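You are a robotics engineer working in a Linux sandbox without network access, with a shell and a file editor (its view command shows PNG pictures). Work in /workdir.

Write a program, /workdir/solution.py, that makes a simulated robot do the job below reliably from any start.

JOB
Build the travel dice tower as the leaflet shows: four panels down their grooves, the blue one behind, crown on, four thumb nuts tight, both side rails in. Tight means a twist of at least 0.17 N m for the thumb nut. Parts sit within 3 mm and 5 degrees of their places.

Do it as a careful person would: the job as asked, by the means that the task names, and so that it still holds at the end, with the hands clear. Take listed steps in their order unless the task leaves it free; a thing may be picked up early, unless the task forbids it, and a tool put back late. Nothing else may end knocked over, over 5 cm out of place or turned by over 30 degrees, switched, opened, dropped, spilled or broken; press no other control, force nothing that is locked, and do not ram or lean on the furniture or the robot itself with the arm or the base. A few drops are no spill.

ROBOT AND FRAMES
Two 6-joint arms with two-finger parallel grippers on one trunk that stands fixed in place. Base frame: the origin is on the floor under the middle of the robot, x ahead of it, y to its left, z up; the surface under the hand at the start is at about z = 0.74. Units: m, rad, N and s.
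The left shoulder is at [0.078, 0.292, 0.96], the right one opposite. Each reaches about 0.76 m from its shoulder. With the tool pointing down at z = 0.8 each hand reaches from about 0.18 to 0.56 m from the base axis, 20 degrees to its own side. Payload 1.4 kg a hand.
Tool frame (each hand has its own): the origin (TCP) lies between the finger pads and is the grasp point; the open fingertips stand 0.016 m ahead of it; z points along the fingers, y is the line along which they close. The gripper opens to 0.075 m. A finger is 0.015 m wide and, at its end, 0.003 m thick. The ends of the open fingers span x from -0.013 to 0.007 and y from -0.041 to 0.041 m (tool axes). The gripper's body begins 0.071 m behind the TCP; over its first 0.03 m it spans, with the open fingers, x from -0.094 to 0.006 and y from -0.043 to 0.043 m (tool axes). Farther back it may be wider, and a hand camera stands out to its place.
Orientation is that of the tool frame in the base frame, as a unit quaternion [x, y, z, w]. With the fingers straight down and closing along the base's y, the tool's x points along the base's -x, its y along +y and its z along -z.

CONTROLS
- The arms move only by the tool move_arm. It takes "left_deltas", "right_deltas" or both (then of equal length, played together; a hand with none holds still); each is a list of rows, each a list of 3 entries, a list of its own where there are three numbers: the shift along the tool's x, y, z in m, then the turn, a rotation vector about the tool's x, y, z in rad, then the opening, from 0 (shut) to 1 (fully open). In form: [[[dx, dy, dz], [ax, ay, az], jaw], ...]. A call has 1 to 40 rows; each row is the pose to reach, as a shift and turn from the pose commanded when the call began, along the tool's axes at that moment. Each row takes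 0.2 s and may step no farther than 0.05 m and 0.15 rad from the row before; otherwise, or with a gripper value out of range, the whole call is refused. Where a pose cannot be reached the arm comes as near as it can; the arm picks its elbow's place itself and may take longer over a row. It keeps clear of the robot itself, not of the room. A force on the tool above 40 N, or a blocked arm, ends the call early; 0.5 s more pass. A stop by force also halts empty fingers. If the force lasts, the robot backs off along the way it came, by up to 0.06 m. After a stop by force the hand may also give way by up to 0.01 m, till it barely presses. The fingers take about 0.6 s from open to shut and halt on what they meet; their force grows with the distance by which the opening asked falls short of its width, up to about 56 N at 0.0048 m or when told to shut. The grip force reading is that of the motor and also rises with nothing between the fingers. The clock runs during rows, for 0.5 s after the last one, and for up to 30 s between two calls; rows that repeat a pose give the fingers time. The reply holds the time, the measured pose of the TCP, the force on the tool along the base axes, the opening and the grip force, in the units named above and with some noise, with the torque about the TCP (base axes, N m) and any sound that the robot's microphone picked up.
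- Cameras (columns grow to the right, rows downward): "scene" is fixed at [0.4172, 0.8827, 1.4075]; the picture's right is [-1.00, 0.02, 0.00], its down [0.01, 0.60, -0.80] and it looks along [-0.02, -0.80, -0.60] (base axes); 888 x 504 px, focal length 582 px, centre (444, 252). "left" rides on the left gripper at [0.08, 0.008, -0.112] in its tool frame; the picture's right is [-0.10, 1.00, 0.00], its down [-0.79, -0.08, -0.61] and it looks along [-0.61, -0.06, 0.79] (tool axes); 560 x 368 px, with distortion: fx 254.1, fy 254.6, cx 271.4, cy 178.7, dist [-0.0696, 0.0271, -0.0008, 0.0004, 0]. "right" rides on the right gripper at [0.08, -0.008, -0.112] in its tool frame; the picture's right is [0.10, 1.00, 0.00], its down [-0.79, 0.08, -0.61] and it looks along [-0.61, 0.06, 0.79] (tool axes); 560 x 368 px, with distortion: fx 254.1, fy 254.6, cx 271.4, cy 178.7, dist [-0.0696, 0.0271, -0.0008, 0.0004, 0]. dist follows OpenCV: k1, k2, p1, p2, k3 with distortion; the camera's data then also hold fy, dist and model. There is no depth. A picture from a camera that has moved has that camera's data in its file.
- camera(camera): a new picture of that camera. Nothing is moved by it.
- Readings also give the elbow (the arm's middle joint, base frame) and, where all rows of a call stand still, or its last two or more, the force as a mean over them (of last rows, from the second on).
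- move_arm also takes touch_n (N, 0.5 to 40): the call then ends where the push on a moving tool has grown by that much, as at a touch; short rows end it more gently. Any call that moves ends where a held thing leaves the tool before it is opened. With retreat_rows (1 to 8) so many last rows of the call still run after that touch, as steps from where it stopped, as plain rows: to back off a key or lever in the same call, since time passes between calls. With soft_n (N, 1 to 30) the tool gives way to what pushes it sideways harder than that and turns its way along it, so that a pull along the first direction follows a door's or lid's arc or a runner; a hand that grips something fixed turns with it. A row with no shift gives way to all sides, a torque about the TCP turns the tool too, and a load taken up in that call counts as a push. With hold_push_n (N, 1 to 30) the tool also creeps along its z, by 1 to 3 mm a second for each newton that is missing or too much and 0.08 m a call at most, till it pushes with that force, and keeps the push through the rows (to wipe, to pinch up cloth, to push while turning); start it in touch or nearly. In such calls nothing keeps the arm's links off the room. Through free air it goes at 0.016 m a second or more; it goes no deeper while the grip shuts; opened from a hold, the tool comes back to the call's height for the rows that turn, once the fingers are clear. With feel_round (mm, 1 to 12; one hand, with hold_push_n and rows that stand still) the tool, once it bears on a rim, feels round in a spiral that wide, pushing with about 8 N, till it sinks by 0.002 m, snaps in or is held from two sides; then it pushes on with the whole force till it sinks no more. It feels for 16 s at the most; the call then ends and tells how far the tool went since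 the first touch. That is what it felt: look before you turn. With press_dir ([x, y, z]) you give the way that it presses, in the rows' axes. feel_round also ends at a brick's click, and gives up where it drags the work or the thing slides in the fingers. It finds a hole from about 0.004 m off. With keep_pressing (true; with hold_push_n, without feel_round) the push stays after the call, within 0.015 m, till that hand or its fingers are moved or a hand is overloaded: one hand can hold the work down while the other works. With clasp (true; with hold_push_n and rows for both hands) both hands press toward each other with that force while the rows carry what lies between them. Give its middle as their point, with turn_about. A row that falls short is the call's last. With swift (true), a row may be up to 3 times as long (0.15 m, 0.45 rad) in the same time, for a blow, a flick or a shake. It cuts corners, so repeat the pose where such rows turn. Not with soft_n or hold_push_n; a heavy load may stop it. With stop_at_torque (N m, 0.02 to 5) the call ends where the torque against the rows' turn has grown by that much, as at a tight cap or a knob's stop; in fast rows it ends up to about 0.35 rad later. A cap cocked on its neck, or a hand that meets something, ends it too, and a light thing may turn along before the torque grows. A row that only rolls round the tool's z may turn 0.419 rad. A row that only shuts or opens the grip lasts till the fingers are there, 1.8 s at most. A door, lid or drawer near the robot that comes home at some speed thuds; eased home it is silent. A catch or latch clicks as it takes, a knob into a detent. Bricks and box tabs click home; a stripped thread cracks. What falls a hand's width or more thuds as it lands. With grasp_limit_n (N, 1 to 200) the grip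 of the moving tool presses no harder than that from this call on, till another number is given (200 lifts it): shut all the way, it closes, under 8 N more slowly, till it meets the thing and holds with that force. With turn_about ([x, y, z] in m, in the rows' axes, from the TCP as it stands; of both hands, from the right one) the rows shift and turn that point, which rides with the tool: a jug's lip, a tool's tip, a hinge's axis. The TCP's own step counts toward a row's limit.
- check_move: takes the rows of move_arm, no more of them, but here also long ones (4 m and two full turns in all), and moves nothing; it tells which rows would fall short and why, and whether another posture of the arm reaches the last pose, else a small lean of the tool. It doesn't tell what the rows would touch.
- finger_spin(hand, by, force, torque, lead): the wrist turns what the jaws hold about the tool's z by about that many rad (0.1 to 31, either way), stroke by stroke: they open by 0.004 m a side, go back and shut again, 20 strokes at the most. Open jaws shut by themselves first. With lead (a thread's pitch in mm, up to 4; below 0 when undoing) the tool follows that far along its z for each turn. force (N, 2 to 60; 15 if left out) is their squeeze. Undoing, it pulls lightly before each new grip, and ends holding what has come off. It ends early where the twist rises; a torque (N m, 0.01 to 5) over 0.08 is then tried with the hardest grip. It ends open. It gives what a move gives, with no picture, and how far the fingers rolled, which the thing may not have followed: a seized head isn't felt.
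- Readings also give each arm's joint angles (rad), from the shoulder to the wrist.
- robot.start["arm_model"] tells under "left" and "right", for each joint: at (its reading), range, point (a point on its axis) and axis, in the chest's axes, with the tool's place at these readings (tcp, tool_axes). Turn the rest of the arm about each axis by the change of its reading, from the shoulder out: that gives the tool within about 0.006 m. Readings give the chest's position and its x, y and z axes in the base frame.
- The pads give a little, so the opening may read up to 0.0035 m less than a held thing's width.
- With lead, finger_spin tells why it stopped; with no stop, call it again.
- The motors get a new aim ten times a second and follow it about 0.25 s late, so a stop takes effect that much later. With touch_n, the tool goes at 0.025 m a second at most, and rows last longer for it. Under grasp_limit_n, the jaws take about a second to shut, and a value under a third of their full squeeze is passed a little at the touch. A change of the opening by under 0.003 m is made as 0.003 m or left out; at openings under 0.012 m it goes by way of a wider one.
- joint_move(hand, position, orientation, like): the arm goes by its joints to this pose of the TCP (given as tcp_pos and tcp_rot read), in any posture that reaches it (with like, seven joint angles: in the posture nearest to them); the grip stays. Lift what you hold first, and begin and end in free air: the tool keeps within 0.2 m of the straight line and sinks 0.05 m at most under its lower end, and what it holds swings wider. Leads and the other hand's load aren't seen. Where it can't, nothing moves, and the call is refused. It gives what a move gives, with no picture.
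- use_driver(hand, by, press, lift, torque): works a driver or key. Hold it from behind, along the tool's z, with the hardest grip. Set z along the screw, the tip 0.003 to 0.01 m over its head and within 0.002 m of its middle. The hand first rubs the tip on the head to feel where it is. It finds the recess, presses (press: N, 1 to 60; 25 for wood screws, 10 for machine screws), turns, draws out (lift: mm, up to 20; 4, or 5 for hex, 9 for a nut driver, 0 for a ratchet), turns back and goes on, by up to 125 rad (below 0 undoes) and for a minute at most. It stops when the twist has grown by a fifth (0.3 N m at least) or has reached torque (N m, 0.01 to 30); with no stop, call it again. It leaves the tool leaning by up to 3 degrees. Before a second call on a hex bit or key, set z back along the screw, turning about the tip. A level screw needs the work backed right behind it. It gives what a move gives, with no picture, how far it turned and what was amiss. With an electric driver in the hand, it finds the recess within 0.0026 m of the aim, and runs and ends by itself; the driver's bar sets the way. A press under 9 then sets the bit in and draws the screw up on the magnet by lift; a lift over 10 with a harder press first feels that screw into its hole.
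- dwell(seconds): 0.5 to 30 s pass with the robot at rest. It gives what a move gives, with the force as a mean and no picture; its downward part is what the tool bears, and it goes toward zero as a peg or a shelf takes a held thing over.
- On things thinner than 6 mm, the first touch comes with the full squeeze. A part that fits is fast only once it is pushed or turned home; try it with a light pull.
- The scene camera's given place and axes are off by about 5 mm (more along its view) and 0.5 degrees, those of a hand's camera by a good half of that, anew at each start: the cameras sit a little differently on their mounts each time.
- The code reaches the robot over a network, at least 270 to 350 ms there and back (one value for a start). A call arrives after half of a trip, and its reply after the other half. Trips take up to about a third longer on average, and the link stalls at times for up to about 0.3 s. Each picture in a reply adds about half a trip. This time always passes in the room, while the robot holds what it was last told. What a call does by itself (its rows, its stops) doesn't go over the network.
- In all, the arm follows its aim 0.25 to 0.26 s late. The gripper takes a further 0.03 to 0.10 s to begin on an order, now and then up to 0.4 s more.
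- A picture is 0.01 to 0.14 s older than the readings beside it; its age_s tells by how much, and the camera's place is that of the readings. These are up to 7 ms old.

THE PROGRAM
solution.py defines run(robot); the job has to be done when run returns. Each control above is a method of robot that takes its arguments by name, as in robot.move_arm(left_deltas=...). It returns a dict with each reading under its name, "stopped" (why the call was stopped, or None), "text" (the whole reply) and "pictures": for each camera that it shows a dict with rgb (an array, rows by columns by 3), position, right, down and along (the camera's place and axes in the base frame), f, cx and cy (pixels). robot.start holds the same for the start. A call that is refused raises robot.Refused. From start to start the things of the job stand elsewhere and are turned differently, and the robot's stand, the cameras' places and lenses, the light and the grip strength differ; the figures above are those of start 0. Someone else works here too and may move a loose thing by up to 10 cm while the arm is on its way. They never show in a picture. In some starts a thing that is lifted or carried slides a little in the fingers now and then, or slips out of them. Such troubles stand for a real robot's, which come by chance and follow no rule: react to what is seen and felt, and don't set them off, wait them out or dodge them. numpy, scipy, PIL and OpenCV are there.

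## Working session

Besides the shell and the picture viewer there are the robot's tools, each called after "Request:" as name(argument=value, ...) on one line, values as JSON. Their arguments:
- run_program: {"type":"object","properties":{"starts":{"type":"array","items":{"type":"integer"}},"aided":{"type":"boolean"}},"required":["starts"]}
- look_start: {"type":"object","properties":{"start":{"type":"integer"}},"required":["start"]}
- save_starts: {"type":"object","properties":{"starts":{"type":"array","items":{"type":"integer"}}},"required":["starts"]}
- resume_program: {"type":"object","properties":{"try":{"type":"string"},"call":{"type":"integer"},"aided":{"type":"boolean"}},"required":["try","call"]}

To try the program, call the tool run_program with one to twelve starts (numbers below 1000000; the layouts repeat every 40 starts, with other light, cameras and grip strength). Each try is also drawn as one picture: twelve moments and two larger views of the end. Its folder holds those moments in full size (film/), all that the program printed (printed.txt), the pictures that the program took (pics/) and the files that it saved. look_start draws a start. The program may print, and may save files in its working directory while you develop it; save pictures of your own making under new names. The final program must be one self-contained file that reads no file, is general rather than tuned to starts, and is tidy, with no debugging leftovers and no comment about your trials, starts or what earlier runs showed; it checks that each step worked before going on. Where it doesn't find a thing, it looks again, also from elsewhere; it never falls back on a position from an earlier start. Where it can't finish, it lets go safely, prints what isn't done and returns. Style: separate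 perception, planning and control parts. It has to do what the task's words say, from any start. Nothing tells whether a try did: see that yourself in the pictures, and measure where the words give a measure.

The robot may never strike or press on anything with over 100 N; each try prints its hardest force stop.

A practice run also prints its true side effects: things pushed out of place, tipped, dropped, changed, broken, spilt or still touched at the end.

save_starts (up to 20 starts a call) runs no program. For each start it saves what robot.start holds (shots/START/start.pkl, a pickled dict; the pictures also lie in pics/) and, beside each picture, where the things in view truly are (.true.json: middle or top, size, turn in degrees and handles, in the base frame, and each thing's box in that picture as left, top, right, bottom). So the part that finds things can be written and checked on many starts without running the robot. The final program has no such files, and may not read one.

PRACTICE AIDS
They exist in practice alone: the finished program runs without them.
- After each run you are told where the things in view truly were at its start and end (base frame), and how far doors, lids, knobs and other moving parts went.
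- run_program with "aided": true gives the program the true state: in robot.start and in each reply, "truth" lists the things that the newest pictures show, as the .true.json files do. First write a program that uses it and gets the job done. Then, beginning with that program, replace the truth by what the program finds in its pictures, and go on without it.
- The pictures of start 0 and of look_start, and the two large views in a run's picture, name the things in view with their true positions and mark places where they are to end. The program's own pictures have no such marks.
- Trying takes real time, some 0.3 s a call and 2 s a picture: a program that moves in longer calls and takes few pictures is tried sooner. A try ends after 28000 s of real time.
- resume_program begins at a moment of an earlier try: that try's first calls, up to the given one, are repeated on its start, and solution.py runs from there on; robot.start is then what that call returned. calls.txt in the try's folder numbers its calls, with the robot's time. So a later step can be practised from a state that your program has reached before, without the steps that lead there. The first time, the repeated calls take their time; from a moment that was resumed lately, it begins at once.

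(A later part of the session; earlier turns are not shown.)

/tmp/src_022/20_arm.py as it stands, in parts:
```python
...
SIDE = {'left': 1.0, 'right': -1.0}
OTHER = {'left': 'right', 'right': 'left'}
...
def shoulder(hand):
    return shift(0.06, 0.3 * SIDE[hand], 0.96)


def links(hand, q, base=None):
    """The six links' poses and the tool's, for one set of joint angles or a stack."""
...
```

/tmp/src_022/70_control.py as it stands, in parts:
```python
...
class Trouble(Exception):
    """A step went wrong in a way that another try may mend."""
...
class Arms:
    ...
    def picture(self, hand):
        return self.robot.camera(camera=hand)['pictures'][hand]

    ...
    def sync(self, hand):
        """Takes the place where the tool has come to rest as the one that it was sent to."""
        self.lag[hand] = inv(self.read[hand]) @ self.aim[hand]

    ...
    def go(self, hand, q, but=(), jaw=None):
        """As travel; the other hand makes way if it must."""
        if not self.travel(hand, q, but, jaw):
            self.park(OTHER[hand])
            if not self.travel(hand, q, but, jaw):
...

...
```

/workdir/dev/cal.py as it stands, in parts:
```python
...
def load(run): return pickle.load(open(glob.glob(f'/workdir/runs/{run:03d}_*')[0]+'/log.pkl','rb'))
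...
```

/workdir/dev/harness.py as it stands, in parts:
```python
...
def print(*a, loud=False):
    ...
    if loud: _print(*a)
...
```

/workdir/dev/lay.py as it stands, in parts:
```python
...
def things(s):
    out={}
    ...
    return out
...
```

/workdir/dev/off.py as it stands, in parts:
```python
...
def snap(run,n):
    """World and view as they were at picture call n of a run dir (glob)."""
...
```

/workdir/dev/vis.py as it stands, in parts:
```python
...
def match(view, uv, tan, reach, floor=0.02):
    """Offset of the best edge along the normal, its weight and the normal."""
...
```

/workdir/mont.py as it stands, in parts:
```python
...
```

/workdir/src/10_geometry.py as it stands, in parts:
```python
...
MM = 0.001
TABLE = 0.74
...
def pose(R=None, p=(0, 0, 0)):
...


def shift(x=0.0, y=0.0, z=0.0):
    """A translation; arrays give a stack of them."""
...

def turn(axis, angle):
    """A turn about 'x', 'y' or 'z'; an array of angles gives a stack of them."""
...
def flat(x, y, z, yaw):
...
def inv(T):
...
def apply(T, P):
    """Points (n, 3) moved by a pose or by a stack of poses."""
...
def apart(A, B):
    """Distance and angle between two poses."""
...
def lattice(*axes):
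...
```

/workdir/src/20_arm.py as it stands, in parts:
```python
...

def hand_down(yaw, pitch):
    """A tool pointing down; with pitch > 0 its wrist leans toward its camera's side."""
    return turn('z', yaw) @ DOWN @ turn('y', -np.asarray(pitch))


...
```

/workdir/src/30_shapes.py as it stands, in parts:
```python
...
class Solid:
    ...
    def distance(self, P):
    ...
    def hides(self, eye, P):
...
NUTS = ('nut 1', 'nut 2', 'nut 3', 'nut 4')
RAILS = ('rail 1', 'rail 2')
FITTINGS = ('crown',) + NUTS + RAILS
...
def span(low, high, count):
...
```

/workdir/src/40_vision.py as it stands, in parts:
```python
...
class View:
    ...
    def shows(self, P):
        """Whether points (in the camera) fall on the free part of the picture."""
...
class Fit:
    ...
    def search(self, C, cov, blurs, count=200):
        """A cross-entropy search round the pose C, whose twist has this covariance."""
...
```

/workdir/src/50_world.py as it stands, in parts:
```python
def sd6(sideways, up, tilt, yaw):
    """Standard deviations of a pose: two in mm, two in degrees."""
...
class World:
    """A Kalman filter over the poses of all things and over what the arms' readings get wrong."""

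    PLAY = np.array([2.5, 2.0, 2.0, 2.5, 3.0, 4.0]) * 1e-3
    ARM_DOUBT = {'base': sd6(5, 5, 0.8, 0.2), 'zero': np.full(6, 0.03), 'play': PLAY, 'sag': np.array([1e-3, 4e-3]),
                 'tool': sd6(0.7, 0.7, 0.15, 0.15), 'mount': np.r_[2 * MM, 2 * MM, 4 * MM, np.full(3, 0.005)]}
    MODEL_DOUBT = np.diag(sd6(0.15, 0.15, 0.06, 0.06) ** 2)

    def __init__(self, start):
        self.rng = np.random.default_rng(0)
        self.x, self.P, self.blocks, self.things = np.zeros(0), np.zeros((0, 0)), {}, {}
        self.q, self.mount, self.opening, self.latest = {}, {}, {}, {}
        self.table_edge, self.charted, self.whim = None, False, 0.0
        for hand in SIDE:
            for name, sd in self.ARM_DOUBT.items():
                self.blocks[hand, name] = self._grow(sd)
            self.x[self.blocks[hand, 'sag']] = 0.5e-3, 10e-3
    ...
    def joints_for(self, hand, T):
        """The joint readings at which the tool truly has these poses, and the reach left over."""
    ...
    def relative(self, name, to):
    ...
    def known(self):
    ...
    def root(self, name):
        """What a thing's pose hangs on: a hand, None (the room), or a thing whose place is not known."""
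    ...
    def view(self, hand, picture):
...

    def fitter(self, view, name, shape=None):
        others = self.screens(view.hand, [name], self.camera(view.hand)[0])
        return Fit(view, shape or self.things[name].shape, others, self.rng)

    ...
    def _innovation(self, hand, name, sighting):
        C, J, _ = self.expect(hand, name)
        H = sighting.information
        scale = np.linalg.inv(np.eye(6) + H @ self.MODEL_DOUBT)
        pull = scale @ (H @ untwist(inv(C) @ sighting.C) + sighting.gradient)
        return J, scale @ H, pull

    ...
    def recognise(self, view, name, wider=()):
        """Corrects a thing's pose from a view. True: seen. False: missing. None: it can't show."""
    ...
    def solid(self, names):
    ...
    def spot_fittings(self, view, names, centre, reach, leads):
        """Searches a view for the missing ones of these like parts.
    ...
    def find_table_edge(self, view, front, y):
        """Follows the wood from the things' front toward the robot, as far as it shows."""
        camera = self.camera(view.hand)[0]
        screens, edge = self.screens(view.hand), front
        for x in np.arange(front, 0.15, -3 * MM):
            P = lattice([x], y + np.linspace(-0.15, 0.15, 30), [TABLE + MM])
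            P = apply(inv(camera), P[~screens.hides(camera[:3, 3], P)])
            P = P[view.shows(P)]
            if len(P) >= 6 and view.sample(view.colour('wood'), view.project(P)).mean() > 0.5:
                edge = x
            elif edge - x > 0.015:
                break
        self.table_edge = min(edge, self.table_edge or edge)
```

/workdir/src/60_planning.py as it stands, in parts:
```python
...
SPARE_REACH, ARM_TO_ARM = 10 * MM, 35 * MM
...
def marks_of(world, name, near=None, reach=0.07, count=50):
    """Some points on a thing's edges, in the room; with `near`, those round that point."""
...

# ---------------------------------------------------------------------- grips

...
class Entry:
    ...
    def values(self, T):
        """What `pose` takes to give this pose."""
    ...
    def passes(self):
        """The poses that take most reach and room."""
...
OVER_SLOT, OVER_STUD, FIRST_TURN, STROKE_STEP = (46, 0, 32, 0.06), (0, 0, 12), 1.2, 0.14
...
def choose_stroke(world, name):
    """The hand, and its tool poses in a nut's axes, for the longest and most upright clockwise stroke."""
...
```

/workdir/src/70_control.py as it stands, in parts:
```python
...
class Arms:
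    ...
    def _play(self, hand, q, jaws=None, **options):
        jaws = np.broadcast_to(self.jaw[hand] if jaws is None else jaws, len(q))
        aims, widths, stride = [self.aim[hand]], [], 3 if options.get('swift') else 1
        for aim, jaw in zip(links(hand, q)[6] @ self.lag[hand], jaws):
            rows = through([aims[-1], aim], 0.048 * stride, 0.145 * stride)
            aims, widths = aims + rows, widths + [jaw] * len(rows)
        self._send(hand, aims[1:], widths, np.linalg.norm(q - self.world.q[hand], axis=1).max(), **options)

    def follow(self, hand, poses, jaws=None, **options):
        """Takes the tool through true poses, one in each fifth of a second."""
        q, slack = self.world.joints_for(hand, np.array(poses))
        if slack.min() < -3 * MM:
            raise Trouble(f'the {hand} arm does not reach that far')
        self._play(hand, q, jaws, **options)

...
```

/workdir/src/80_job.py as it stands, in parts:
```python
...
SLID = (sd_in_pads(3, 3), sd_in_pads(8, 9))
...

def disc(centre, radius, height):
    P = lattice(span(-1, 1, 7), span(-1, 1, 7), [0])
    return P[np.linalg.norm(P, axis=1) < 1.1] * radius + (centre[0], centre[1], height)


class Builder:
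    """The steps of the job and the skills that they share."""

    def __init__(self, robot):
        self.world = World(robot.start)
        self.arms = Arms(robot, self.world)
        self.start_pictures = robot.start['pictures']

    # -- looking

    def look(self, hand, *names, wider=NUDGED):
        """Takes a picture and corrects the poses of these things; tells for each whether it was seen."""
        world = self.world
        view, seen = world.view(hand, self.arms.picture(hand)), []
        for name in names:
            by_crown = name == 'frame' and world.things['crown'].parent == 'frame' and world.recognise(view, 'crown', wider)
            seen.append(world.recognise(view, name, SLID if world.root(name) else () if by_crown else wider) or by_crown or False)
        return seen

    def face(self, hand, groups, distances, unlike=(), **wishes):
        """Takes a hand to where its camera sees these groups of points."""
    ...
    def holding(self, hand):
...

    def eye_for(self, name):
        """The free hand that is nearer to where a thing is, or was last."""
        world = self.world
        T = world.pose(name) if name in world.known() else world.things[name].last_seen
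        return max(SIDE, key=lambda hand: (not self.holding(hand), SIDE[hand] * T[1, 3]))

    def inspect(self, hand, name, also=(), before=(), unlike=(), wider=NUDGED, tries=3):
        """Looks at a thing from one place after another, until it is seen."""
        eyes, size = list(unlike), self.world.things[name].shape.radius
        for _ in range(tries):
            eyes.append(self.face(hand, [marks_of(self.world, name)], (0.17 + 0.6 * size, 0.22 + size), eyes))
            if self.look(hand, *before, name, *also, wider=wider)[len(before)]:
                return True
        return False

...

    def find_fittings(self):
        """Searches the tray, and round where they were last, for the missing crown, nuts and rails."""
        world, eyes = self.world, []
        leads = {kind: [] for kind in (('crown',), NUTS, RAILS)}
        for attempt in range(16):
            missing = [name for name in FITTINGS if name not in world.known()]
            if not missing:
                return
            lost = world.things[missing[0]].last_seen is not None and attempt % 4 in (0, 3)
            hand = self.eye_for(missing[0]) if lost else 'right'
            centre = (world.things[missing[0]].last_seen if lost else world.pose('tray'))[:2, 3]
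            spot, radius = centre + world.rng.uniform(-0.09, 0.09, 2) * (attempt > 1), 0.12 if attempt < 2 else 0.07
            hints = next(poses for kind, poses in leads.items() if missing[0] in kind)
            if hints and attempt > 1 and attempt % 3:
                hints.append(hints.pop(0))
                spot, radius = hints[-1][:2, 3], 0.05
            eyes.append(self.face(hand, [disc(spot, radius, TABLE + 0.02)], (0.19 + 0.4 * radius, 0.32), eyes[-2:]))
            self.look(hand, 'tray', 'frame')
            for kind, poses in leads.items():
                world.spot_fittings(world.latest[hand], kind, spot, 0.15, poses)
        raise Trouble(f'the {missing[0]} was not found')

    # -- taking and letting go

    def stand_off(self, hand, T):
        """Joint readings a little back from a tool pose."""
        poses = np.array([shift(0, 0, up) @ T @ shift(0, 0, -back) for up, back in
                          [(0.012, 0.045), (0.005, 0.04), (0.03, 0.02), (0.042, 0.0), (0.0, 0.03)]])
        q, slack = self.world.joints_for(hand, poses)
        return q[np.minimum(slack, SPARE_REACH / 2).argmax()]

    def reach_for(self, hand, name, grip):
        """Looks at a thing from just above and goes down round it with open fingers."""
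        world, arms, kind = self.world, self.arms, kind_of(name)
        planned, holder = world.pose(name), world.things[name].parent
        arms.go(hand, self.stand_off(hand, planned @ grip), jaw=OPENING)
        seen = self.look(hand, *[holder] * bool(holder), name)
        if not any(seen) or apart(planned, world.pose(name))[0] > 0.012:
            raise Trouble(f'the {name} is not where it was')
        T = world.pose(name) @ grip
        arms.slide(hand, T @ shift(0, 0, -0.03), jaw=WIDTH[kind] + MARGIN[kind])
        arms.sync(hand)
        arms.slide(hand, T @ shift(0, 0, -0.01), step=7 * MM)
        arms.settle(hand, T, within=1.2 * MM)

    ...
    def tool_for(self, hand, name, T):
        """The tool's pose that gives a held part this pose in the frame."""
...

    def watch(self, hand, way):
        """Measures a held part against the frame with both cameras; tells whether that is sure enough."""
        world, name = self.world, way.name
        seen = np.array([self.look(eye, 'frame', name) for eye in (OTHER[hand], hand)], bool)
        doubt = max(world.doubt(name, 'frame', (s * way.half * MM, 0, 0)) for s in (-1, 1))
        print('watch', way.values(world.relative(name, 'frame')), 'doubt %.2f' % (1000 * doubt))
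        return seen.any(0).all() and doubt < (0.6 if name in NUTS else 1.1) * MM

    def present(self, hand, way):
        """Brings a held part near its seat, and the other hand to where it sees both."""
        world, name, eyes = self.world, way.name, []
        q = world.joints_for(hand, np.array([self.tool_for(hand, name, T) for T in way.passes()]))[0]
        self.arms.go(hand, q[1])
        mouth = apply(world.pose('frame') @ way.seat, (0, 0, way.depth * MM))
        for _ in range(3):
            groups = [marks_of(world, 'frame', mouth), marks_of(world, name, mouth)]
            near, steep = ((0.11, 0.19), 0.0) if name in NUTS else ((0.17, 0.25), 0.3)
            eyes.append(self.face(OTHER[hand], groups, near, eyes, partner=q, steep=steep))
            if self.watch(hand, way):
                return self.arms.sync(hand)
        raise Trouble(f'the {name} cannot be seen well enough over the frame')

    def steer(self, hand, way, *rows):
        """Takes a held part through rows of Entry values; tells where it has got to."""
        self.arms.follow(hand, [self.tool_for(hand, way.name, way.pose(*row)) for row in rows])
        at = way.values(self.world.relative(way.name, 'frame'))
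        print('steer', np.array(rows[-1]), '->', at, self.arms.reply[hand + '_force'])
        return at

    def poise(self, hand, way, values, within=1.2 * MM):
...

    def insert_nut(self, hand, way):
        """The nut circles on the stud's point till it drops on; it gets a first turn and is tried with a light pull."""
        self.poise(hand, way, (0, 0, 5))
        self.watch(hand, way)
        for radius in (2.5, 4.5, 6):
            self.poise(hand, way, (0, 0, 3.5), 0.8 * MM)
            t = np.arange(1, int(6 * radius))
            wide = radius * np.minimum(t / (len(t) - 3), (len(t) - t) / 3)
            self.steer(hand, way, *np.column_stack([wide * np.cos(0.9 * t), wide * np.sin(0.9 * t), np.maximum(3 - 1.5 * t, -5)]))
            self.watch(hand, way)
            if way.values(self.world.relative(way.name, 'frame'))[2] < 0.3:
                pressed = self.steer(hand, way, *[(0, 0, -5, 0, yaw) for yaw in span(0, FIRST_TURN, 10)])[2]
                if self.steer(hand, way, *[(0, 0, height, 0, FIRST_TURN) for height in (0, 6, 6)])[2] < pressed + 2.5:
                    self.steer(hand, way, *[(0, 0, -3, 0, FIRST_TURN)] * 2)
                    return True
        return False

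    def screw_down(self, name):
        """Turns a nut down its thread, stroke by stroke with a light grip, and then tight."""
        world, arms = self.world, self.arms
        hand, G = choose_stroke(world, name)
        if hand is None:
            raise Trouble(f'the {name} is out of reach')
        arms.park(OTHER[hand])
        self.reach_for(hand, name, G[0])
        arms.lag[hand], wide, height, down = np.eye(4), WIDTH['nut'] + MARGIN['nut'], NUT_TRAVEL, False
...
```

```bash
cd /workdir && cp -r src bak/src_024 && cat > /tmp/e1.py <<'EOF'
from dev.ed import *
sub(20, '''def hand_down(yaw, pitch):''', '''def within_reach(hand, poses, solve=solve_joints):
    """These tool poses; any that is out of reach is tipped away from the shoulder, as little as will do."""
    toward = poses[:, :3, 3] - shoulder(hand)[:3, 3]
    about = flat(*poses[:, :3, 3].T, np.arctan2(toward[:, 1], toward[:, 0]))
    tipped = about @ turn('y', -np.arange(0, 0.17, 0.01))[:, None] @ inv(about) @ poses
    return tipped[np.minimum(solve(hand, tipped)[1], 1.5 * MM).argmax(0), np.arange(len(poses))]


def hand_down(yaw, pitch):''')
sub(70, '''        for aim, jaw in zip(links(hand, q)[6] @ self.lag[hand], jaws):''', '''        for aim, jaw in zip(within_reach(hand, links(hand, q)[6] @ self.lag[hand]), jaws):''')
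sub(70, '''        q, slack = self.world.joints_for(hand, np.array(poses))
        if slack.min() < -3 * MM:''', '''        q, slack = self.world.joints_for(hand, within_reach(hand, np.array(poses), self.world.joints_for))
        if slack.min() < -3 * MM:''')
sub(80, '''        q, slack = self.world.joints_for(hand, poses)
        return q[np.minimum(slack, SPARE_REACH / 2).argmax()]''', '''        q, slack = self.world.joints_for(hand, within_reach(hand, poses, self.world.joints_for))
        return q[np.minimum(slack, SPARE_REACH / 2).argmax()]''')
EOF
python /tmp/e1.py && cat > /tmp/t.py <<'EOF'
exec(open('dev/off.py').read())
import re
for run in ('024_start82','024_start75'):
    log=open(_g.glob('runs/'+run)[0]+'/log.txt').read()
    n=int(re.search(r'\[(\d+) \d+s\] ===== tighten the nut 1',log)[1])
    pic=max(int(f[-8:-4]) for f in _g.glob('runs/'+run+'/p*.pkl') if int(f[-8:-4])<=n)
    w,v=snap(run,pic)
    for name in NUTS:
        hand,G=choose_stroke(w,name); T=w.pose(name)@G
        sl=lambda P: w.joints_for(hand,P)[1]*1e3
        up=T@shift(0,0,-0.03)
        L=within_reach(hand,up,w.joints_for)
        print(run,name,hand,len(G),'pitch %.2f'%math.acos(-T[0,2,2]),w.pose(name)[:3,3])
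        print('   stroke',sl(T)[::3].round(0),'back30',sl(up)[::3].round(0),'leaned',sl(L)[::3].round(0),np.array([apart(a,b)[1] for a,b in zip(L,up)])[::3].round(2))
EOF
python /tmp/t.py
```

```text
024_start82 nut 1 left 27 pitch 0.20 [0.313 0.04  0.911]
   stroke [32. 51. 63. 72. 77. 77. 72. 62. 50.] back30 [20. 33. 46. 56. 61. 61. 55. 45. 32.] leaned [20. 33. 46. 56. 61. 61. 55. 45. 32.] [0. 0. 0. 0. 0. 0. 0. 0. 0.]
024_start82 nut 2 left 28 pitch 0.20 [0.403 0.041 0.911]
   stroke [15. 29. 41. 51. 57. 57. 52. 42. 30. 16.] back30 [-5. 10. 24. 35. 41. 41. 36. 25. 11. -4.] leaned [ 4. 10. 24. 35. 41. 41. 36. 25. 11.  2.] [0.03 0.   0.   0.   0.   0.   0.   0.   0.   0.02]
024_start82 nut 3 left 27 pitch 0.20 [ 0.314 -0.05   0.91 ]
   stroke [16. 29. 42. 52. 56. 56. 51. 41. 28.] back30 [-4. 11. 25. 35. 41. 41. 34. 23.  9.] leaned [ 2. 11. 25. 35. 41. 41. 34. 23.  9.] [0.02 0.   0.   0.   0.   0.   0.   0.   0.  ]
024_start82 nut 4 right 27 pitch 0.20 [ 0.404 -0.05   0.911]
   stroke [22. 36. 48. 57. 61. 61. 56. 46. 34.] back30 [ 3. 17. 31. 41. 47. 46. 40. 29. 15.] leaned [ 3. 17. 31. 41. 47. 46. 40. 29. 15.] [0. 0. 0. 0. 0. 0. 0. 0. 0.]
024_start75 nut 1 left 28 pitch 0.20 [0.347 0.026 0.91 ]
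   stroke [31. 45. 57. 66. 71. 71. 66. 56. 44. 19.] back30 [13. 27. 40. 50. 56. 56. 50. 39. 26. 12.] leaned [13. 27. 40. 50. 56. 56. 50. 39. 26. 12.] [0. 0. 0. 0. 0. 0. 0. 0. 0. 0.]
024_start75 nut 2 left 17 pitch 0.20 [0.436 0.01  0.91 ]
   stroke [16. 18. 18. 18. 18. 16.] back30 [-9.  6. 10. 10.  8. -5.] leaned [ 5.  6. 10. 10.  8.  5.] [0.03 0.   0.   0.   0.   0.02]
024_start75 nut 3 right 28 pitch 0.20 [ 0.331 -0.063  0.91 ]
   stroke [34. 49. 61. 71. 75. 75. 69. 59. 47. 19.] back30 [18. 32. 45. 54. 59. 59. 53. 42. 29. 16.] leaned [18. 32. 45. 54. 59. 59. 53. 42. 29. 16.] [0. 0. 0. 0. 0. 0. 0. 0. 0. 0.]
024_start75 nut 4 right 27 pitch 0.20 [ 0.42  -0.079  0.91 ]
   stroke [19. 33. 45. 53. 57. 56. 49. 38. 25.] back30 [-0. 15. 28. 37. 42. 40. 32. 21.  6.] leaned [ 3. 15. 28. 37. 42. 40. 32. 21.  6.] [0.01 0.   0.   0.   0.   0.   0.   0.   0.  ]
```

```bash
cd /workdir && for r in runs/023_* runs/024_*; do python - "$r" <<'EOF'
import sys,re
L=open(sys.argv[1]+'/log.txt').read().split('\n')
out=[];cur=None
for l in L:
    m=re.match(r'\[(\d+) (\d+)s\] ===== (.*)',l)
    if m:
        if cur: out.append('%s:%dc/%dw/%dT'%(cur[0],int(m[1])-cur[1],cur[2],cur[3]))
        cur=[m[3].replace('fit the ','').replace('tighten the nut ','t').replace(' ',''),int(m[1]),0,0]
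    elif cur and ' watch ' in l: cur[2]+=1
    elif cur and re.search(r'\] (fit|tighten|find|set) the .*: ',l): cur[3]+=1
print(sys.argv[1][5:],' '.join(o for o in out[1:]))
EOF
done; sed -n '/===== fit the nut 1/,/===== fit the nut 3/p' runs/024_start73/log.txt | cut -c1-170 | head -90
```

```text
023_start42 findthekit:22c/0w/0T settheframe:20c/0w/0T yellow:28c/2w/0T red:27c/2w/0T
023_start43 findthekit:29c/0w/0T settheframe:18c/0w/0T yellow:27c/2w/0T red:27c/2w/0T blue:28c/2w/0T clear:26c/2w/0T crown:28c/2w/0T nut1:39c/5w/0T nut2:38c/5w/0T nut3:33c/4w/0T nut4:35c/4w/0T t1:60c/0w/0T t2:68c/0w/0T t3:59c/0w/0T t4:65c/0w/0T rail1:25c/2w/0T rail2:24c/2w/0T
023_start57 findthekit:25c/0w/0T settheframe:17c/0w/0T yellow:26c/2w/0T red:27c/2w/0T blue:29c/2w/0T clear:26c/2w/0T crown:27c/2w/0T nut1:40c/5w/0T nut2:55c/6w/0T nut3:30c/3w/0T nut4:36c/4w/0T t1:69c/0w/0T t2:60c/0w/0T t3:59c/0w/0T t4:64c/0w/0T rail1:43c/2w/1T rail2:24c/2w/0T
023_start65 findthekit:29c/0w/0T settheframe:40c/0w/0T yellow:26c/2w/0T red:26c/2w/0T blue:29c/2w/0T clear:32c/3w/0T crown:27c/2w/0T nut1:47c/6w/0T nut2:30c/4w/0T nut3:41c/3w/1T nut4:32c/4w/0T t1:60c/0w/0T t2:62c/0w/0T t3:61c/0w/0T t4:60c/0w/0T rail1:24c/2w/0T rail2:22c/2w/0T
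024_start44 findthekit:27c/0w/0T settheframe:19c/0w/0T yellow:30c/2w/0T red:28c/2w/0T blue:29c/2w/0T clear:26c/2w/0T crown:25c/2w/0T nut1:33c/4w/0T nut2:34c/5w/0T nut3:30c/3w/0T nut4:46c/3w/1T t1:81c/0w/0T t2:65c/0w/0T t3:61c/0w/0T t4:61c/0w/0T rail1:26c/2w/0T rail2:24c/2w/0T
024_start73 findthekit:61c/0w/1T settheframe:18c/0w/0T yellow:28c/2w/0T red:38c/2w/0T blue:32c/2w/0T clear:32c/2w/0T crown:27c/2w/0T nut1:36c/4w/0T nut2:36c/5w/0T nut3:28c/3w/0T nut4:33c/3w/0T t1:66c/0w/0T t2:62c/0w/0T t3:68c/0w/0T t4:70c/0w/0T rail1:24c/2w/0T rail2:23c/2w/0T
024_start75 findthekit:22c/0w/0T settheframe:18c/0w/0T yellow:30c/2w/0T red:41c/2w/0T blue:31c/2w/0T clear:29c/2w/0T crown:27c/2w/0T nut1:34c/4w/0T nut2:33c/4w/0T nut3:25c/3w/0T nut4:43c/6w/1T t1:66c/0w/0T t2:88c/0w/0T t3:58c/0w/0T
024_start82 findthekit:27c/0w/0T settheframe:19c/0w/0T yellow:28c/2w/0T red:42c/2w/0T blue:30c/2w/0T clear:31c/3w/0T crown:26c/2w/0T nut1:32c/4w/0T nut2:33c/4w/0T nut3:92c/14w/2T nut4:57c/5w/1T t1:74c/0w/0T t2:96c/0w/5T
[236 632s] ===== fit the nut 1
[238 643s]   see r nut 1 True (0.77 n72 c0.9 s1) moved 0.2 0.0 0.2s
[244 655s] gripped nut 1 0.0211 [-0.0015 -0.0009 -0.0008  0.0007 -0.0005 -0.0017]
[246 657s]   see r nut 1 True (0.50 n66 c0.7 s6) moved 0.6 1.9 0.2s
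[250 670s]   see l crown True (0.79 n223 c1.0 s3) moved 0.1 0.0 0.3s
[250 670s]   see l frame True (0.60 n588 c0.5 s0) moved 0.1 0.0 0.1s
[250 670s]   see l nut 1 True (0.69 n27 c1.0 s1) moved 0.9 0.3 0.1s
[251 670s]   see r crown True (0.90 n198 c1.0 s2) moved 0.1 0.0 0.4s
[251 670s]   see r frame True (0.64 n47 c1.0 s1) moved 0.0 0.0 0.2s
[251 670s]   see r nut 1 True (0.55 n65 c0.7 s1) moved 0.2 0.3 0.0s
[251 670s] watch [ 0.0266  0.9838 11.3091  0.0096 -0.0018  0.0117] doubt 0.78
[253 675s]   see l crown True (0.86 n246 c1.0 s1) moved 0.1 0.0 0.3s
[253 675s]   see l frame True (0.78 n386 c1.0 s10) moved 0.1 0.1 0.1s
[253 675s]   see l nut 1 True (0.51 n35 c0.7 s0) moved 0.1 0.0 0.0s
[254 675s]   see r crown True (0.88 n199 c1.0 s2) moved 0.0 0.0 0.2s
[254 675s]   see r frame True (0.62 n46 c1.0 s1) moved 0.0 0.0 0.0s
[254 675s]   see r nut 1 True (0.56 n65 c0.7 s0) moved 0.1 0.1 0.0s
[254 675s] watch [ 0.0812  1.1097 11.2003  0.0118 -0.001   0.0113] doubt 0.58
[258 683s]   see l crown True (0.88 n237 c1.0 s1) moved 0.0 0.0 0.0s
[258 683s]   see l frame True (0.79 n414 c1.0 s3) moved 0.0 0.0 0.1s
[258 683s]   see l nut 1 True (0.51 n36 c0.8 s1) moved 0.6 0.1 0.2s
[259 683s]   see r crown True (0.92 n211 c1.0 s3) moved 0.0 0.0 0.4s
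[259 683s]   see r frame True (0.53 n49 c1.0 s1) moved 0.0 0.0 0.0s
[259 683s]   see r nut 1 True (0.53 n65 c0.7 s0) moved 0.0 0.1 0.0s
[259 683s] watch [ 0.6071 -0.4264  6.2831 -0.0025  0.0025 -0.0029] doubt 0.52
[263 695s] steer [ 0.  0. -5.] -> [-0.0193  0.487  -1.6944 -0.0036  0.0031 -0.0091] [-1.8, -2.7, 1.3]
[264 695s]   see l crown True (0.86 n225 c1.0 s2) moved 0.0 0.0 0.0s
[264 695s]   see l frame True (0.76 n406 c1.0 s2) moved 0.0 0.0 0.1s
[264 695s]   see l nut 1 True (0.52 n35 c0.7 s0) moved 0.2 0.0 0.2s
[265 695s]   see r crown True (0.93 n217 c1.0 s3) moved 0.0 0.0 0.2s
[265 695s]   see r frame True (0.54 n42 c1.0 s3) moved 0.0 0.0 0.0s
[265 695s]   see r nut 1 True (0.53 n66 c0.7 s1) moved 0.0 0.1 0.0s
[265 695s] watch [ 0.1341  1.0193 -1.6099 -0.0041  0.0011 -0.0117] doubt 0.48
[266 700s] steer [ 0.   0.  -5.   0.   1.2] -> [ 0.3895  0.6696 -2.012   0.0037  1.1792 -0.0123] [-3.0, -7.2, -0.2]
[267 701s] steer [0.  0.  6.  0.  1.2] -> [-1.1947 -0.053  -1.2275  0.0102  1.1933  0.0081] [-1.8, -4.7, -3.7]
[268 702s] steer [ 0.   0.  -3.   0.   1.2] -> [-0.4428 -0.7076 -1.6761  0.0102  1.1924  0.005 ] [-1.8, -2.6, 1.5]
[271 705s]   see l crown True (0.87 n234 c1.0 s3) moved 1.0 0.4 0.3s
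[271 705s]   see l frame True (0.83 n412 c1.0 s2) moved 0.2 0.0 0.1s
[271 705s]   see l nut 1 True (0.53 n46 c0.7 s1) moved 0.4 0.0 0.1s
[272 705s]   see r crown True (0.79 n339 c1.0 s1) moved 0.1 0.0 0.3s
[272 705s]   see r frame False (0.45 n133 c1.0 s3) moved 0.0 0.0 0.3s
[272 705s]   see r nut 1 True (0.73 n74 c1.0 s1) moved 0.2 0.1 0.1s
[272 705s] seated [-0.0001 -0.0003  0.0062  0.0008 -0.0009  2.0944] 0.00034274257638855206
[272 705s] ===== fit the nut 2
[274 719s]   see r nut 2 True (0.70 n72 c0.7 s3) moved 0.1 0.0 0.2s
[278 726s] gripped nut 2 0.0224 [ 0.0004  0.0013  0.0013 -0.0025 -0.0008  0.0025]
[280 728s]   see r nut 2 True (0.61 n65 c0.7 s2) moved 1.5 0.6 0.2s
[283 736s]   see l crown True (0.92 n114 c1.0 s2) moved 0.1 0.0 0.2s
[283 736s]   see l frame True (0.87 n440 c1.0 s2) moved 0.1 0.0 0.1s
[283 736s]   see l nut 2 True (0.62 n33 c1.0 s1) moved 0.7 0.2 0.1s
[284 736s]   see r crown True (0.91 n235 c1.0 s2) moved 0.2 0.0 0.4s
[284 736s]   see r frame False (0.43 n88 c1.0 s1) moved 0.0 0.0 0.0s
[284 736s]   see r nut 2 True (0.55 n65 c0.7 s1) moved 0.3 0.1 0.0s
[284 736s] watch [-1.8409 -0.5171  7.258   0.0132  0.0039  0.0148] doubt 0.82
[286 741s]   see l crown True (0.86 n227 c1.0 s6) moved 0.3 0.0 0.3s
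[286 741s]   see l frame True (0.84 n134 c1.0 s2) moved 0.1 0.0 0.1s
[286 741s]   see l nut 2 True (0.61 n38 c1.0 s1) moved 0.1 0.1 0.0s
[287 741s]   see r crown True (0.94 n234 c1.0 s0) moved 0.0 0.0 0.2s
[287 741s]   see r frame False (0.45 n88 c1.0 s1) moved 0.0 0.0 0.0s
[287 741s]   see r nut 2 True (0.55 n65 c0.7 s0) moved 0.1 0.1 0.0s
[287 741s] watch [-1.7728 -0.3096  7.2956  0.0141  0.0046  0.0136] doubt 0.68
[289 746s]   see l crown True (0.80 n286 c1.0 s1) moved 0.0 0.0 0.3s
[289 746s]   see l frame True (0.74 n198 c1.0 s3) moved 0.0 0.0 0.1s
[289 746s]   see l nut 2 True (0.62 n22 c1.0 s0) moved 0.3 0.0 0.0s
[290 746s]   see r crown True (0.91 n234 c1.0 s0) moved 0.0 0.0 0.3s
[290 746s]   see r frame False (0.48 n88 c1.0 s1) moved 0.0 0.0 0.0s
[290 746s]   see r nut 2 True (0.57 n65 c0.7 s0) moved 0.0 0.0 0.0s
[290 746s] watch [-1.6971 -0.5381  7.4727  0.014   0.0047  0.0142] doubt 0.47
[293 752s]   see l crown True (0.82 n288 c1.0 s1) moved 0.0 0.0 0.1s
[293 752s]   see l frame True (0.75 n195 c1.0 s4) moved 0.0 0.0 0.1s
[293 752s]   see l nut 2 True (0.52 n22 c0.8 s1) moved 0.5 0.1 0.2s
[294 752s]   see r crown True (0.93 n246 c1.0 s3) moved 0.1 0.0 0.4s
[294 752s]   see r frame False (0.45 n83 c1.0 s1) moved 0.0 0.0 0.0s
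[294 752s]   see r nut 2 True (0.56 n65 c0.7 s0) moved 0.0 0.0 0.0s
[294 752s] watch [ 0.0692 -0.2197  4.6953 -0.0036  0.0005 -0.0015] doubt 0.42
[299 766s] steer [ 0.  0. -5.] -> [-0.931   1.0314 -1.8067  0.0039 -0.006  -0.0119] [0.5, -0.9, 1.0]
[300 766s]   see l crown True (0.83 n277 c1.0 s1) moved 0.0 0.0 0.0s
[300 766s]   see l frame True (0.77 n174 c1.0 s2) moved 0.0 0.0 0.1s
[300 766s]   see l nut 2 True (0.61 n20 c0.9 s1) moved 0.9 0.1 0.2s
[301 766s]   see r crown True (0.93 n245 c1.0 s0) moved 0.0 0.0 0.5s
[301 766s]   see r frame False (0.44 n70 c1.0 s1) moved 0.0 0.0 0.0s
[301 766s]   see r nut 2 True (0.53 n65 c0.7 s0) moved 0.0 0.0 0.0s
[301 766s] watch [ 0.0882  0.6464 -1.8033  0.0044 -0.0031 -0.0112] doubt 0.38
[302 771s] steer [ 0.   0.  -5.   0.   1.2] -> [ 0.6007  0.0391 -1.6565  0.0078  1.187  -0.0022] [0.1, 0.0, 0.0]
[303 772s] steer [0.  0.  6.  0.  1.2] -> [-1.34   -0.4928 -0.5857  0.0072  1.1906  0.0157] [-1.2, -3.8, -3.1]
[304 774s] steer [ 0.   0.  -3.   0.   1.2] -> [ 0.2443  0.1723 -1.7961  0.0088  1.1935  0.0029] [-2.7, -2.7, 0.2]
[307 777s]   see l crown True (0.83 n283 c1.0 s0) moved 0.2 0.1 0.3s
[307 777s]   see l frame True (0.79 n173 c1.0 s2) moved 0.1 0.0 0.1s
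[307 777s]   see l nut 2 True (0.65 n41 c1.0 s0) moved 0.4 0.0 0.1s
[308 777s]   see r crown True (0.81 n193 c1.0 s2) moved 0.1 0.0 0.3s
```

```bash
cd /workdir && python - <<'EOF'
import glob,re,collections
D=collections.defaultdict(list)
for r in sorted(glob.glob('runs/02[34]_*')):
    cur=None
    for l in open(r+'/log.txt'):
        m=re.search(r'===== fit the (\w+)',l)
        if m: cur=m[1]; first=True
        m=re.search(r'watch .* doubt ([\d.]+)',l)
        if m and first: D[cur].append(m[1]); first=False
for k,v in D.items(): print(k,' '.join(v))
EOF
sed -n '/===== find the kit/,/===== set the frame/p' runs/024_start73/log.txt | cut -c1-150 | grep -v " see " | head -70; cat dev/t15.py
```

```text
yellow 0.43 0.43 0.49 0.76 0.43 0.37 0.45 0.55
red 0.37 0.38 0.41 0.44 0.42 0.36 0.44 0.92
blue 0.80 0.54 0.56 0.74 0.67 0.77 0.80 1.02
clear 0.69 0.63 1.33 0.77 0.50 0.81 1.52
crown 0.27 0.26 0.26 0.29 0.27 0.36 0.67
nut 0.68 0.93 0.64 0.62 0.76 0.83 0.57 0.93 0.62 0.81 0.54 0.63 0.88 0.99 0.55 0.55 0.78 0.82 0.59 0.53 0.77 0.76 0.58 0.88 0.65 0.68 0.96 0.98
rail 0.83 0.65 0.52 0.46 0.61 0.62 0.54 0.47 0.58 0.46
[0 0s] ===== find the kit
[2 5s]   scan tray 0.95 0.95 0.72 0.69
[6 16s]   scan stand 0.74 0.74 0.74 0.73
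[11 29s]   scan frame 0.78 0.78 0.41 0.37
[18 50s]   scan crown 0.37 0.33
[18 50s]   scan nut 1 0.74 0.73 0.69 0.65 0.62
[18 50s]   scan rail 1 0.43 0.42 0.40 0.38 0.34
[20 59s]   scan crown 0.95 0.95 0.95 0.48
[20 59s]   scan nut 1 0.73 0.73 0.71
[20 59s]   scan rail 1 0.85 0.65 0.49 0.48 0.40 0.40 0.32
[22 71s]   scan crown 0.80 0.51 0.51 0.48 0.44 0.43
[22 71s]   scan nut 4 0.68 0.53
[22 71s]   scan rail 1 0.80 0.80 0.74 0.69 0.67 0.66 0.66 0.64
[24 83s]   scan nut 4 0.78 0.76 0.66 0.62 0.57
[24 83s]   scan rail 1 0.77 0.50 0.45 0.42 0.41 0.41
[26 91s]   scan rail 2 0.55 0.42 0.41 0.39 0.35 0.31
[28 98s]   scan rail 2 0.67 0.65 0.65 0.65 0.60 0.60 0.43
[30 104s]   scan rail 2 0.71 0.52 0.43 0.39 0.38 0.38
[32 111s]   scan rail 2 0.71 0.63 0.59 0.44 0.34 0.33 0.31
[34 120s]   scan rail 2 0.62 0.55 0.54 0.52 0.43 0.42 0.33 0.33
[36 127s]   scan rail 2 0.58 0.48 0.42 0.39 0.37 0.37 0.31
[38 135s]   scan rail 2 0.42 0.41 0.40 0.39 0.34 0.33 0.31 0.31
[40 144s]   scan rail 2 0.54 0.52 0.49 0.47 0.44 0.38 0.33 0.33
[42 150s]   scan rail 2 0.62 0.61 0.52 0.51 0.46 0.42 0.39
[44 159s]   scan rail 2 0.51 0.47 0.42 0.41 0.40 0.37
[46 165s]   scan rail 2 0.51 0.50 0.48 0.46 0.43 0.41 0.39
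[48 172s]   scan rail 2 0.91 0.69 0.59 0.43 0.42
[48 172s] find the kit: the rail 2 was not found
[54 190s]   scan rail 2 0.73 0.63 0.56 0.52 0.48 0.44 0.39 0.37
[56 198s]   scan rail 2 0.92 0.49 0.46 0.44 0.43 0.43 0.42 0.39
[61 217s] ===== set the frame
exec(open('/workdir/dev/t8.py').read().split("def sl(")[0])
import re
for run in sys.argv[1:]:
    d=_g.glob('/workdir/runs/'+run)[0]; s=int(d.split('start')[1]); tr=things(s%40)
    ns=sorted({int(m) for m in re.findall(r'\[(\d+) \d+s\]   scan (?:crown|nut|rail)',open(d+'/log.txt').read()) if int(m)<60})
    leads={k:[] for k in (('crown',),NUTS,RAILS)}; keep={}; txt=''
    for n in ns:
        w,v=snap(run,n)
        for f in FITTINGS:
            w.forget(f,False)
            if f in keep: w.put(f,None,keep[f],sd6(1,.3,.1,1))
        w.recognise(v,'tray',NUDGED); t=time.time()
        for k,p in leads.items(): w.spot_fittings(v,k,w.pose('tray')[:2,3],.15,p)
        keep={f:w.pose(f) for f in FITTINGS if f in w.known()}
        txt+=' | %d: known %d leads %s %.1fs'%(n,len(keep),[len(p) for p in leads.values()],time.time()-t)
    off=np.array(tr['fittings tray'][0]['centre'][:2])-w.pose('tray')[:2,3]
    def err(T,k): return min(np.linalg.norm(T[:2,3]+off-t['centre'][:2]) for t in tr[{'c':'square crown','n':'thumb nut','r':'side rail'}[k[0]]])*1e3
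    print(run,txt); print('    ',' '.join('%s:%.0f'%(f[0],err(T,f)) for f,T in keep.items()),' leads',' '.join('%s:%.0f'%(k[0][0],err(T,k[0])) for k,p in leads.items() for T in p))
```

```bash
cd /workdir && cat > /tmp/e2.py <<'EOF'
from dev.ed import *
cut(80, '''    def find_fittings(self):''', '''    # -- taking and letting go''', '''    def find_fittings(self):
        """Searches the tray, and round where they were last, for the missing crown, nuts and rails."""
        world, eyes = self.world, []
        leads = {kind: [] for kind in (('crown',), NUTS, RAILS)}
        spots, unseen = places_to_search(world)
        near = np.linalg.norm(spots[:, None] - spots, axis=2) < 0.11
        for _ in range(18):
            if set(FITTINGS) <= set(world.known()):
                return
            unseen[world.solid(FITTINGS).distance(spots - (0, 0, 12 * MM)) < 0] = 0
            best = (near @ unseen + 0.01 * world.rng.random(len(spots))).argmax()
            hand, wanted = self.eye_at(spots[best]), near[best] & (unseen >= np.median(unseen[near[best]]))
            eyes.append(self.face(hand, [spots[wanted]], (0.22, 0.32), eyes[-2:]))
            self.look(hand, 'tray', 'frame')
            for kind, poses in leads.items():
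                world.spot_fittings(world.latest[hand], kind, spots[best], 0.16, poses)
            unseen[world.in_sight(hand, spots) & (np.linalg.norm(spots - spots[best], axis=1) < 0.16)] *= 0.45
            unseen[wanted] *= 0.8
        raise Trouble('not found: ' + ', '.join(name for name in FITTINGS if name not in world.known()))

''')
cut(80, '''    def eye_for(self, name):''', '''    def inspect(''', '''    def eye_at(self, point):
        """The free hand that is nearer to a point."""
        return max(SIDE, key=lambda hand: (not self.holding(hand), SIDE[hand] * point[1]))

    def eye_for(self, name):
        world = self.world
        return self.eye_at((world.pose(name) if name in world.known() else world.things[name].last_seen)[:3, 3])

''')
cut(80, '''def disc(centre, radius, height):''', '''class Builder:''', '')
sub(60, '''# ---------------------------------------------------------------------- grips''', '''def disc(centre, radius, height):
    P = lattice(span(-1, 1, 7), span(-1, 1, 7), [0])
    return P[np.linalg.norm(P, axis=1) < 1.1] * radius + (centre[0], centre[1], height)


def places_to_search(world):
    """Points where the missing fittings may lie, and how likely each is."""
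    spots = [apply(world.pose('tray'), lattice(span(-120, 120, 7), span(-88, 88, 6), [20]) * MM)]
    likely = [np.ones(len(spots[0]))]
    for name in FITTINGS:
        last = world.things[name].last_seen
        if name not in world.known() and last is not None:
            spots.append(disc(last[:2, 3], 0.12, TABLE + 0.025))
            likely.append(1.5 - 8 * np.linalg.norm(spots[-1][:, :2] - last[:2, 3], axis=1))
    spots, likely = np.vstack(spots), np.concatenate(likely)
    return spots, likely * (spots[:, 0] > (world.table_edge or 0) - 0.03)


# ---------------------------------------------------------------------- grips''')
sub(50, '''    def fitter(self, view, name, shape=None):''', '''    def in_sight(self, hand, P, camera=None):
        """Whether these points show in a hand's picture, with its camera where it is or at another pose."""
        camera = self.camera(hand)[0] if camera is None else camera
        return self.latest[hand].shows(apply(inv(camera), P)) & ~self.screens(hand).hides(camera[:3, 3], P)

    def fitter(self, view, name, shape=None):''')
sub(50, '''    def in_sight(self, hand, P, camera=None):
        """Whether these points show in a hand's picture, with its camera where it is or at another pose."""
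        camera = self.camera(hand)[0] if camera is None else camera
''', '''    def in_sight(self, hand, P):
        """Whether these points show in a hand's latest picture."""
        camera = self.camera(hand)[0]
''')
sub(50, '''        camera = self.camera(view.hand)[0]
        screens, edge = self.screens(view.hand), front
''', '''        into, edge = inv(self.camera(view.hand)[0]), front
''')
sub(50, '''            P = apply(inv(camera), P[~screens.hides(camera[:3, 3], P)])
            P = P[view.shows(P)]
''', '''            P = apply(into, P[self.in_sight(view.hand, P)])
''')
# depth doubt for nuts
sub(50, '''        H = sighting.information
        scale = np.linalg.inv(np.eye(6) + H @ self.MODEL_DOUBT)
''', '''        H, ray = sighting.information, np.r_[inv(C)[:3, 3], 0, 0, 0]
        depth_doubt = np.outer(ray, ray) * (self.NUT_DEPTH_DOUBT * (name in NUTS)) ** 2
        scale = np.linalg.inv(np.eye(6) + H @ (self.MODEL_DOUBT + depth_doubt))
''')
sub(50, '''    MODEL_DOUBT = np.diag(sd6(0.15, 0.15, 0.06, 0.06) ** 2)
''', '''    MODEL_DOUBT = np.diag(sd6(0.15, 0.15, 0.06, 0.06) ** 2)
    NUT_DEPTH_DOUBT = 0.025  # the share by which so small a thing's distance may be misjudged
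''')
sub(80, '''            seen.append(world.recognise(view, name, SLID if world.root(name) else () if by_crown else wider) or by_crown or False)
''', '''            slid = SLID if world.root(name) == hand or name not in NUTS else ()
            seen.append(world.recognise(view, name, slid if world.root(name) else () if by_crown else wider) or by_crown or False)
''')
sub(80, '''        seen = self.look(hand, *[holder] * bool(holder), name)
        if not any(seen) or apart''', '''        seen = self.look(hand, *[holder or 'tray'] * (name != 'frame'), name)
        if not any(seen[not holder and name != 'frame':]) or apart''')
cut(80, '''    def watch(self, hand, way):''', '''    def steer(''', '''    def watch(self, hand, way):
        """Measures a held part against the frame with both cameras; tells how much doubt (m) is left."""
        world, name = self.world, way.name
        seen = np.array([self.look(eye, 'frame', name) for eye in (hand, OTHER[hand])], bool)
        doubt = max(world.doubt(name, 'frame', (s * way.half * MM, 0, 0)) for s in (-1, 1))
        print('watch', way.values(world.relative(name, 'frame')), 'doubt %.2f' % (1000 * doubt))
        return doubt if seen.any(0).all() else math.inf

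    def present(self, hand, way):
        """Brings a held part near its seat, and the other hand to where it sees both."""
        world, name, eyes = self.world, way.name, []
        q = world.joints_for(hand, np.array([self.tool_for(hand, name, T) for T in way.passes()]))[0]
        self.arms.go(hand, q[1])
        mouth = apply(world.pose('frame') @ way.seat, (0, 0, way.depth * MM))
        for bearable in (1.05, 1.2, 1.6):
            groups = [marks_of(world, 'frame', mouth), marks_of(world, name, mouth)]
            near, steep = ((0.11, 0.19), 0.0) if name in NUTS else ((0.17, 0.25), 0.3)
            eyes.append(self.face(OTHER[hand], groups, near, eyes, partner=q, steep=steep))
            if self.watch(hand, way) < bearable * MM:
                return self.arms.sync(hand)
        raise Trouble(f'the {name} cannot be seen well enough over the frame')

''')
cut(80, '''    def insert_nut(self, hand, way):''', '''    def screw_down(''', '''    def insert_nut(self, hand, way):
        """The nut is set on the stud's point, turned and pulled lightly, at spot after spot till it holds."""
        self.poise(hand, way, (0, 0, 5))
        for radius, count in [(0, 1), (0, 1), (1.8, 5), (3.4, 9)]:
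            self.watch(hand, way)
            for angle in np.arange(count) * 4 * math.pi / count:
                x, y = radius * math.cos(angle), radius * math.sin(angle)
                self.poise(hand, way, (x, y, 3.5), 0.8 * MM)
                self.steer(hand, way, *[(x, y, height) for height in (2.5, 1.5, 0.5, -0.5, -1.5, -3)],
                           *[(x + 1.5 * math.cos(t), y + 1.5 * math.sin(t), -4) for t in range(7)])
                pressed = self.steer(hand, way, *[(x, y, -5, 0, yaw) for yaw in span(0, FIRST_TURN, 10)])[2]
                if self.steer(hand, way, *[(x, y, height, 0, FIRST_TURN) for height in (0, 6, 6)])[2] < pressed + 2.5:
                    self.steer(hand, way, *[(x, y, -3, 0, FIRST_TURN)] * 2)
                    return True
        return False

''')
EOF
python /tmp/e2.py && grep -n "def reach_for" -A16 src/80_job.py
```

```text
152:    def reach_for(self, hand, name, grip):
153-        """Looks at a thing from just above and goes down round it with open fingers."""
154-        world, arms, kind = self.world, self.arms, kind_of(name)
155-        planned, holder = world.pose(name), world.things[name].parent
156-        arms.go(hand, self.stand_off(hand, planned @ grip), jaw=OPENING)
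157-        seen = self.look(hand, *[holder or 'tray'] * (name != 'frame'), name)
158-        if not any(seen[not holder and name != 'frame':]) or apart(planned, world.pose(name))[0] > 0.012:
159-            raise Trouble(f'the {name} is not where it was')
160-        T = world.pose(name) @ grip
161-        arms.slide(hand, T @ shift(0, 0, -0.03), jaw=WIDTH[kind] + MARGIN[kind])
162-        arms.sync(hand)
163-        arms.slide(hand, T @ shift(0, 0, -0.01), step=7 * MM)
164-        arms.settle(hand, T, within=1.2 * MM)
165-
166-    def feels(self, hand, name):
167-        """Whether the fingers stand as far apart as this thing is wide."""
168-        return -3.5 * MM < self.world.opening[hand] - WIDTH[kind_of(name)] < 2.5 * MM
```

```bash
cd /workdir && cat > /tmp/e3.py <<'EOF'
from dev.ed import *
sub(80, '''        seen = self.look(hand, *[holder or 'tray'] * (name != 'frame'), name)
        if not any(seen[not holder and name != 'frame':]) or apart''', '''        seen = self.look(hand, *([holder] if holder else ['tray'] * (name in FITTINGS)), name)
        if not (seen[-1] or holder and seen[0]) or apart''')
EOF
python /tmp/e3.py; python - <<'EOF'
import pickle,numpy as np
L=pickle.load(open('/workdir/runs/024_start73/calls.pkl','rb'))
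import re
log=open('/workdir/runs/024_start73/log.txt').read()
print([l[:200] for l in log.split('\n') if 'twists' in l or '= tighten' in l])
T=[(e['n'],e['r']['truth']) for e in L if e['r'].get('truth')]
print([x for x in T[-1][1] if x['name']=='thumb nut'][:1])
a=int(re.search(r'\[(\d+) \d+s\] ===== tighten the nut 1',log)[1]); b=int(re.search(r'\[(\d+) \d+s\] ===== tighten the nut 2',log)[1])
for n,t in T:
    if a<=n<=b+3: print(n,[(x['centre'],x['yaw']) for x in t if x['name']=='thumb nut'][:1],end=' ')
EOF
```

```text
['[369 906s] ===== tighten the nut 1', '[431 1057s] twists [0.0, 0.0, 0.06, 0.13, 0.14, 0.17, 0.23, 0.23, 0.23, 0.25, 0.38, 0.34]', '[435 1063s] ===== tighten the nut 2', '[493 1202s] twists [0.0, 0.15, 0.22, 0.19, 0.23, 0.26, 0.37, 0.36]', '[497 1207s] ===== tighten the nut 3', '[561 1351s] twists [0.0, 0.17, 0.22, 0.19, 0.25, 0.31, 0.31, 0.24, 0.21, 0.03, 0.02, -0.04, 0.11, 0.22, 0.37, 0.41]', '[565 1357s] ===== tighten the nut 4', '[631 1505s] twists [0.0, 0.07, 0.03, 0.13, 0.11, 0.12, 0.08, 0.0, -0.01, 0.12, 0.16, 0.17, 0.25, 0.26, 0.3, 0.32, 0.56]']
[{'name': 'thumb nut', 'centre': [0.307, 0.077, 0.912], 'size': [0.024, 0.024, 0.015], 'yaw': -43.0, 'tilt': 0, 'foot_top_z': [0.905, 0.92]}]
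369 [([0.308, 0.077, 0.918], -79.0)] 370 [([0.308, 0.077, 0.918], -79.0)] 371 [([0.308, 0.077, 0.918], -79.0)] 372 [([0.308, 0.077, 0.918], -79.0)] 373 [([0.308, 0.077, 0.918], -79.0)] 374 [([0.308, 0.077, 0.918], -79.0)] 375 [([0.308, 0.077, 0.918], -79.0)] 376 [([0.308, 0.077, 0.918], -79.0)] 377 [([0.308, 0.077, 0.918], -79.0)] 378 [([0.308, 0.077, 0.918], -79.0)] 379 [([0.308, 0.077, 0.918], -79.0)] 380 [([0.308, 0.077, 0.918], -79.0)] 381 [([0.308, 0.077, 0.918], -79.0)] 382 [([0.308, 0.077, 0.918], -79.0)] 383 [([0.308, 0.077, 0.918], -79.0)] 384 [([0.308, 0.077, 0.918], -79.0)] 385 [([0.308, 0.077, 0.918], -79.0)] 386 [([0.308, 0.077, 0.918], -79.0)] 387 [([0.308, 0.077, 0.918], -80.0)] 388 [([0.308, 0.077, 0.918], -80.0)] 389 [([0.308, 0.077, 0.918], -80.0)] 390 [([0.308, 0.077, 0.918], -80.0)] 391 [([0.308, 0.077, 0.918], -80.0)] 392 [([0.308, 0.077, 0.918], -80.0)] 393 [([0.308, 0.077, 0.918], -80.0)] 394 [([0.308, 0.077, 0.918], -80.0)] 395 [([0.308, 0.077, 0.918], -80.0)] 396 [([0.308, 0.077, 0.918], -80.0)] 397 [([0.308, 0.077, 0.918], -80.0)] 398 [([0.308, 0.077, 0.918], -80.0)] 399 [([0.308, 0.077, 0.918], -80.0)] 400 [([0.308, 0.077, 0.918], -80.0)] 401 [([0.308, 0.077, 0.918], -80.0)] 402 [([0.308, 0.077, 0.918], -80.0)] 403 [([0.308, 0.077, 0.918], -80.0)] 404 [([0.308, 0.077, 0.918], -80.0)] 405 [([0.308, 0.077, 0.918], -80.0)] 406 [([0.308, 0.077, 0.918], -80.0)] 407 [([0.308, 0.077, 0.918], -80.0)] 408 [([0.308, 0.077, 0.918], -80.0)] 409 [([0.308, 0.077, 0.918], -80.0)] 410 [([0.308, 0.077, 0.918], -80.0)] 411 [([0.308, 0.077, 0.918], -80.0)] 412 [([0.308, 0.077, 0.918], -80.0)] 413 [([0.308, 0.077, 0.918], -80.0)] 414 [([0.308, 0.077, 0.918], -80.0)] 415 [([0.308, 0.077, 0.918], -80.0)] 416 [([0.308, 0.077, 0.918], -80.0)] 417 [([0.308, 0.077, 0.918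], -80.0)] 418 [([0.308, 0.077, 0.918], -80.0)] 419 [([0.307, 0.077, 0.918], -80.0)] 420 [([0.308, 0.077, 0.918], -80.0)] 421 [([0.308, 0.077, 0.918], -80.0)] 422 [([0.308, 0.077, 0.918], -80.0)] 423 [([0.308, 0.077, 0.918], -80.0)] 424 [([0.308, 0.077, 0.918], -80.0)] 425 [([0.308, 0.077, 0.918], -80.0)] 426 [([0.308, 0.077, 0.918], -80.0)] 427 [([0.308, 0.077, 0.918], -80.0)] 428 [([0.308, 0.077, 0.918], -80.0)] 429 [([0.308, 0.077, 0.918], -80.0)] 430 [([0.307, 0.077, 0.918], -80.0)] 431 [([0.307, 0.077, 0.918], -80.0)] 432 [([0.307, 0.077, 0.918], -80.0)] 433 [([0.307, 0.077, 0.918], -80.0)] 434 [([0.307, 0.077, 0.918], -80.0)] 435 [([0.307, 0.077, 0.918], -80.0)] 436 [([0.307, 0.077, 0.918], -80.0)] 437 [([0.307, 0.077, 0.918], -80.0)] 438 [([0.307, 0.077, 0.918], -80.0)] 
```

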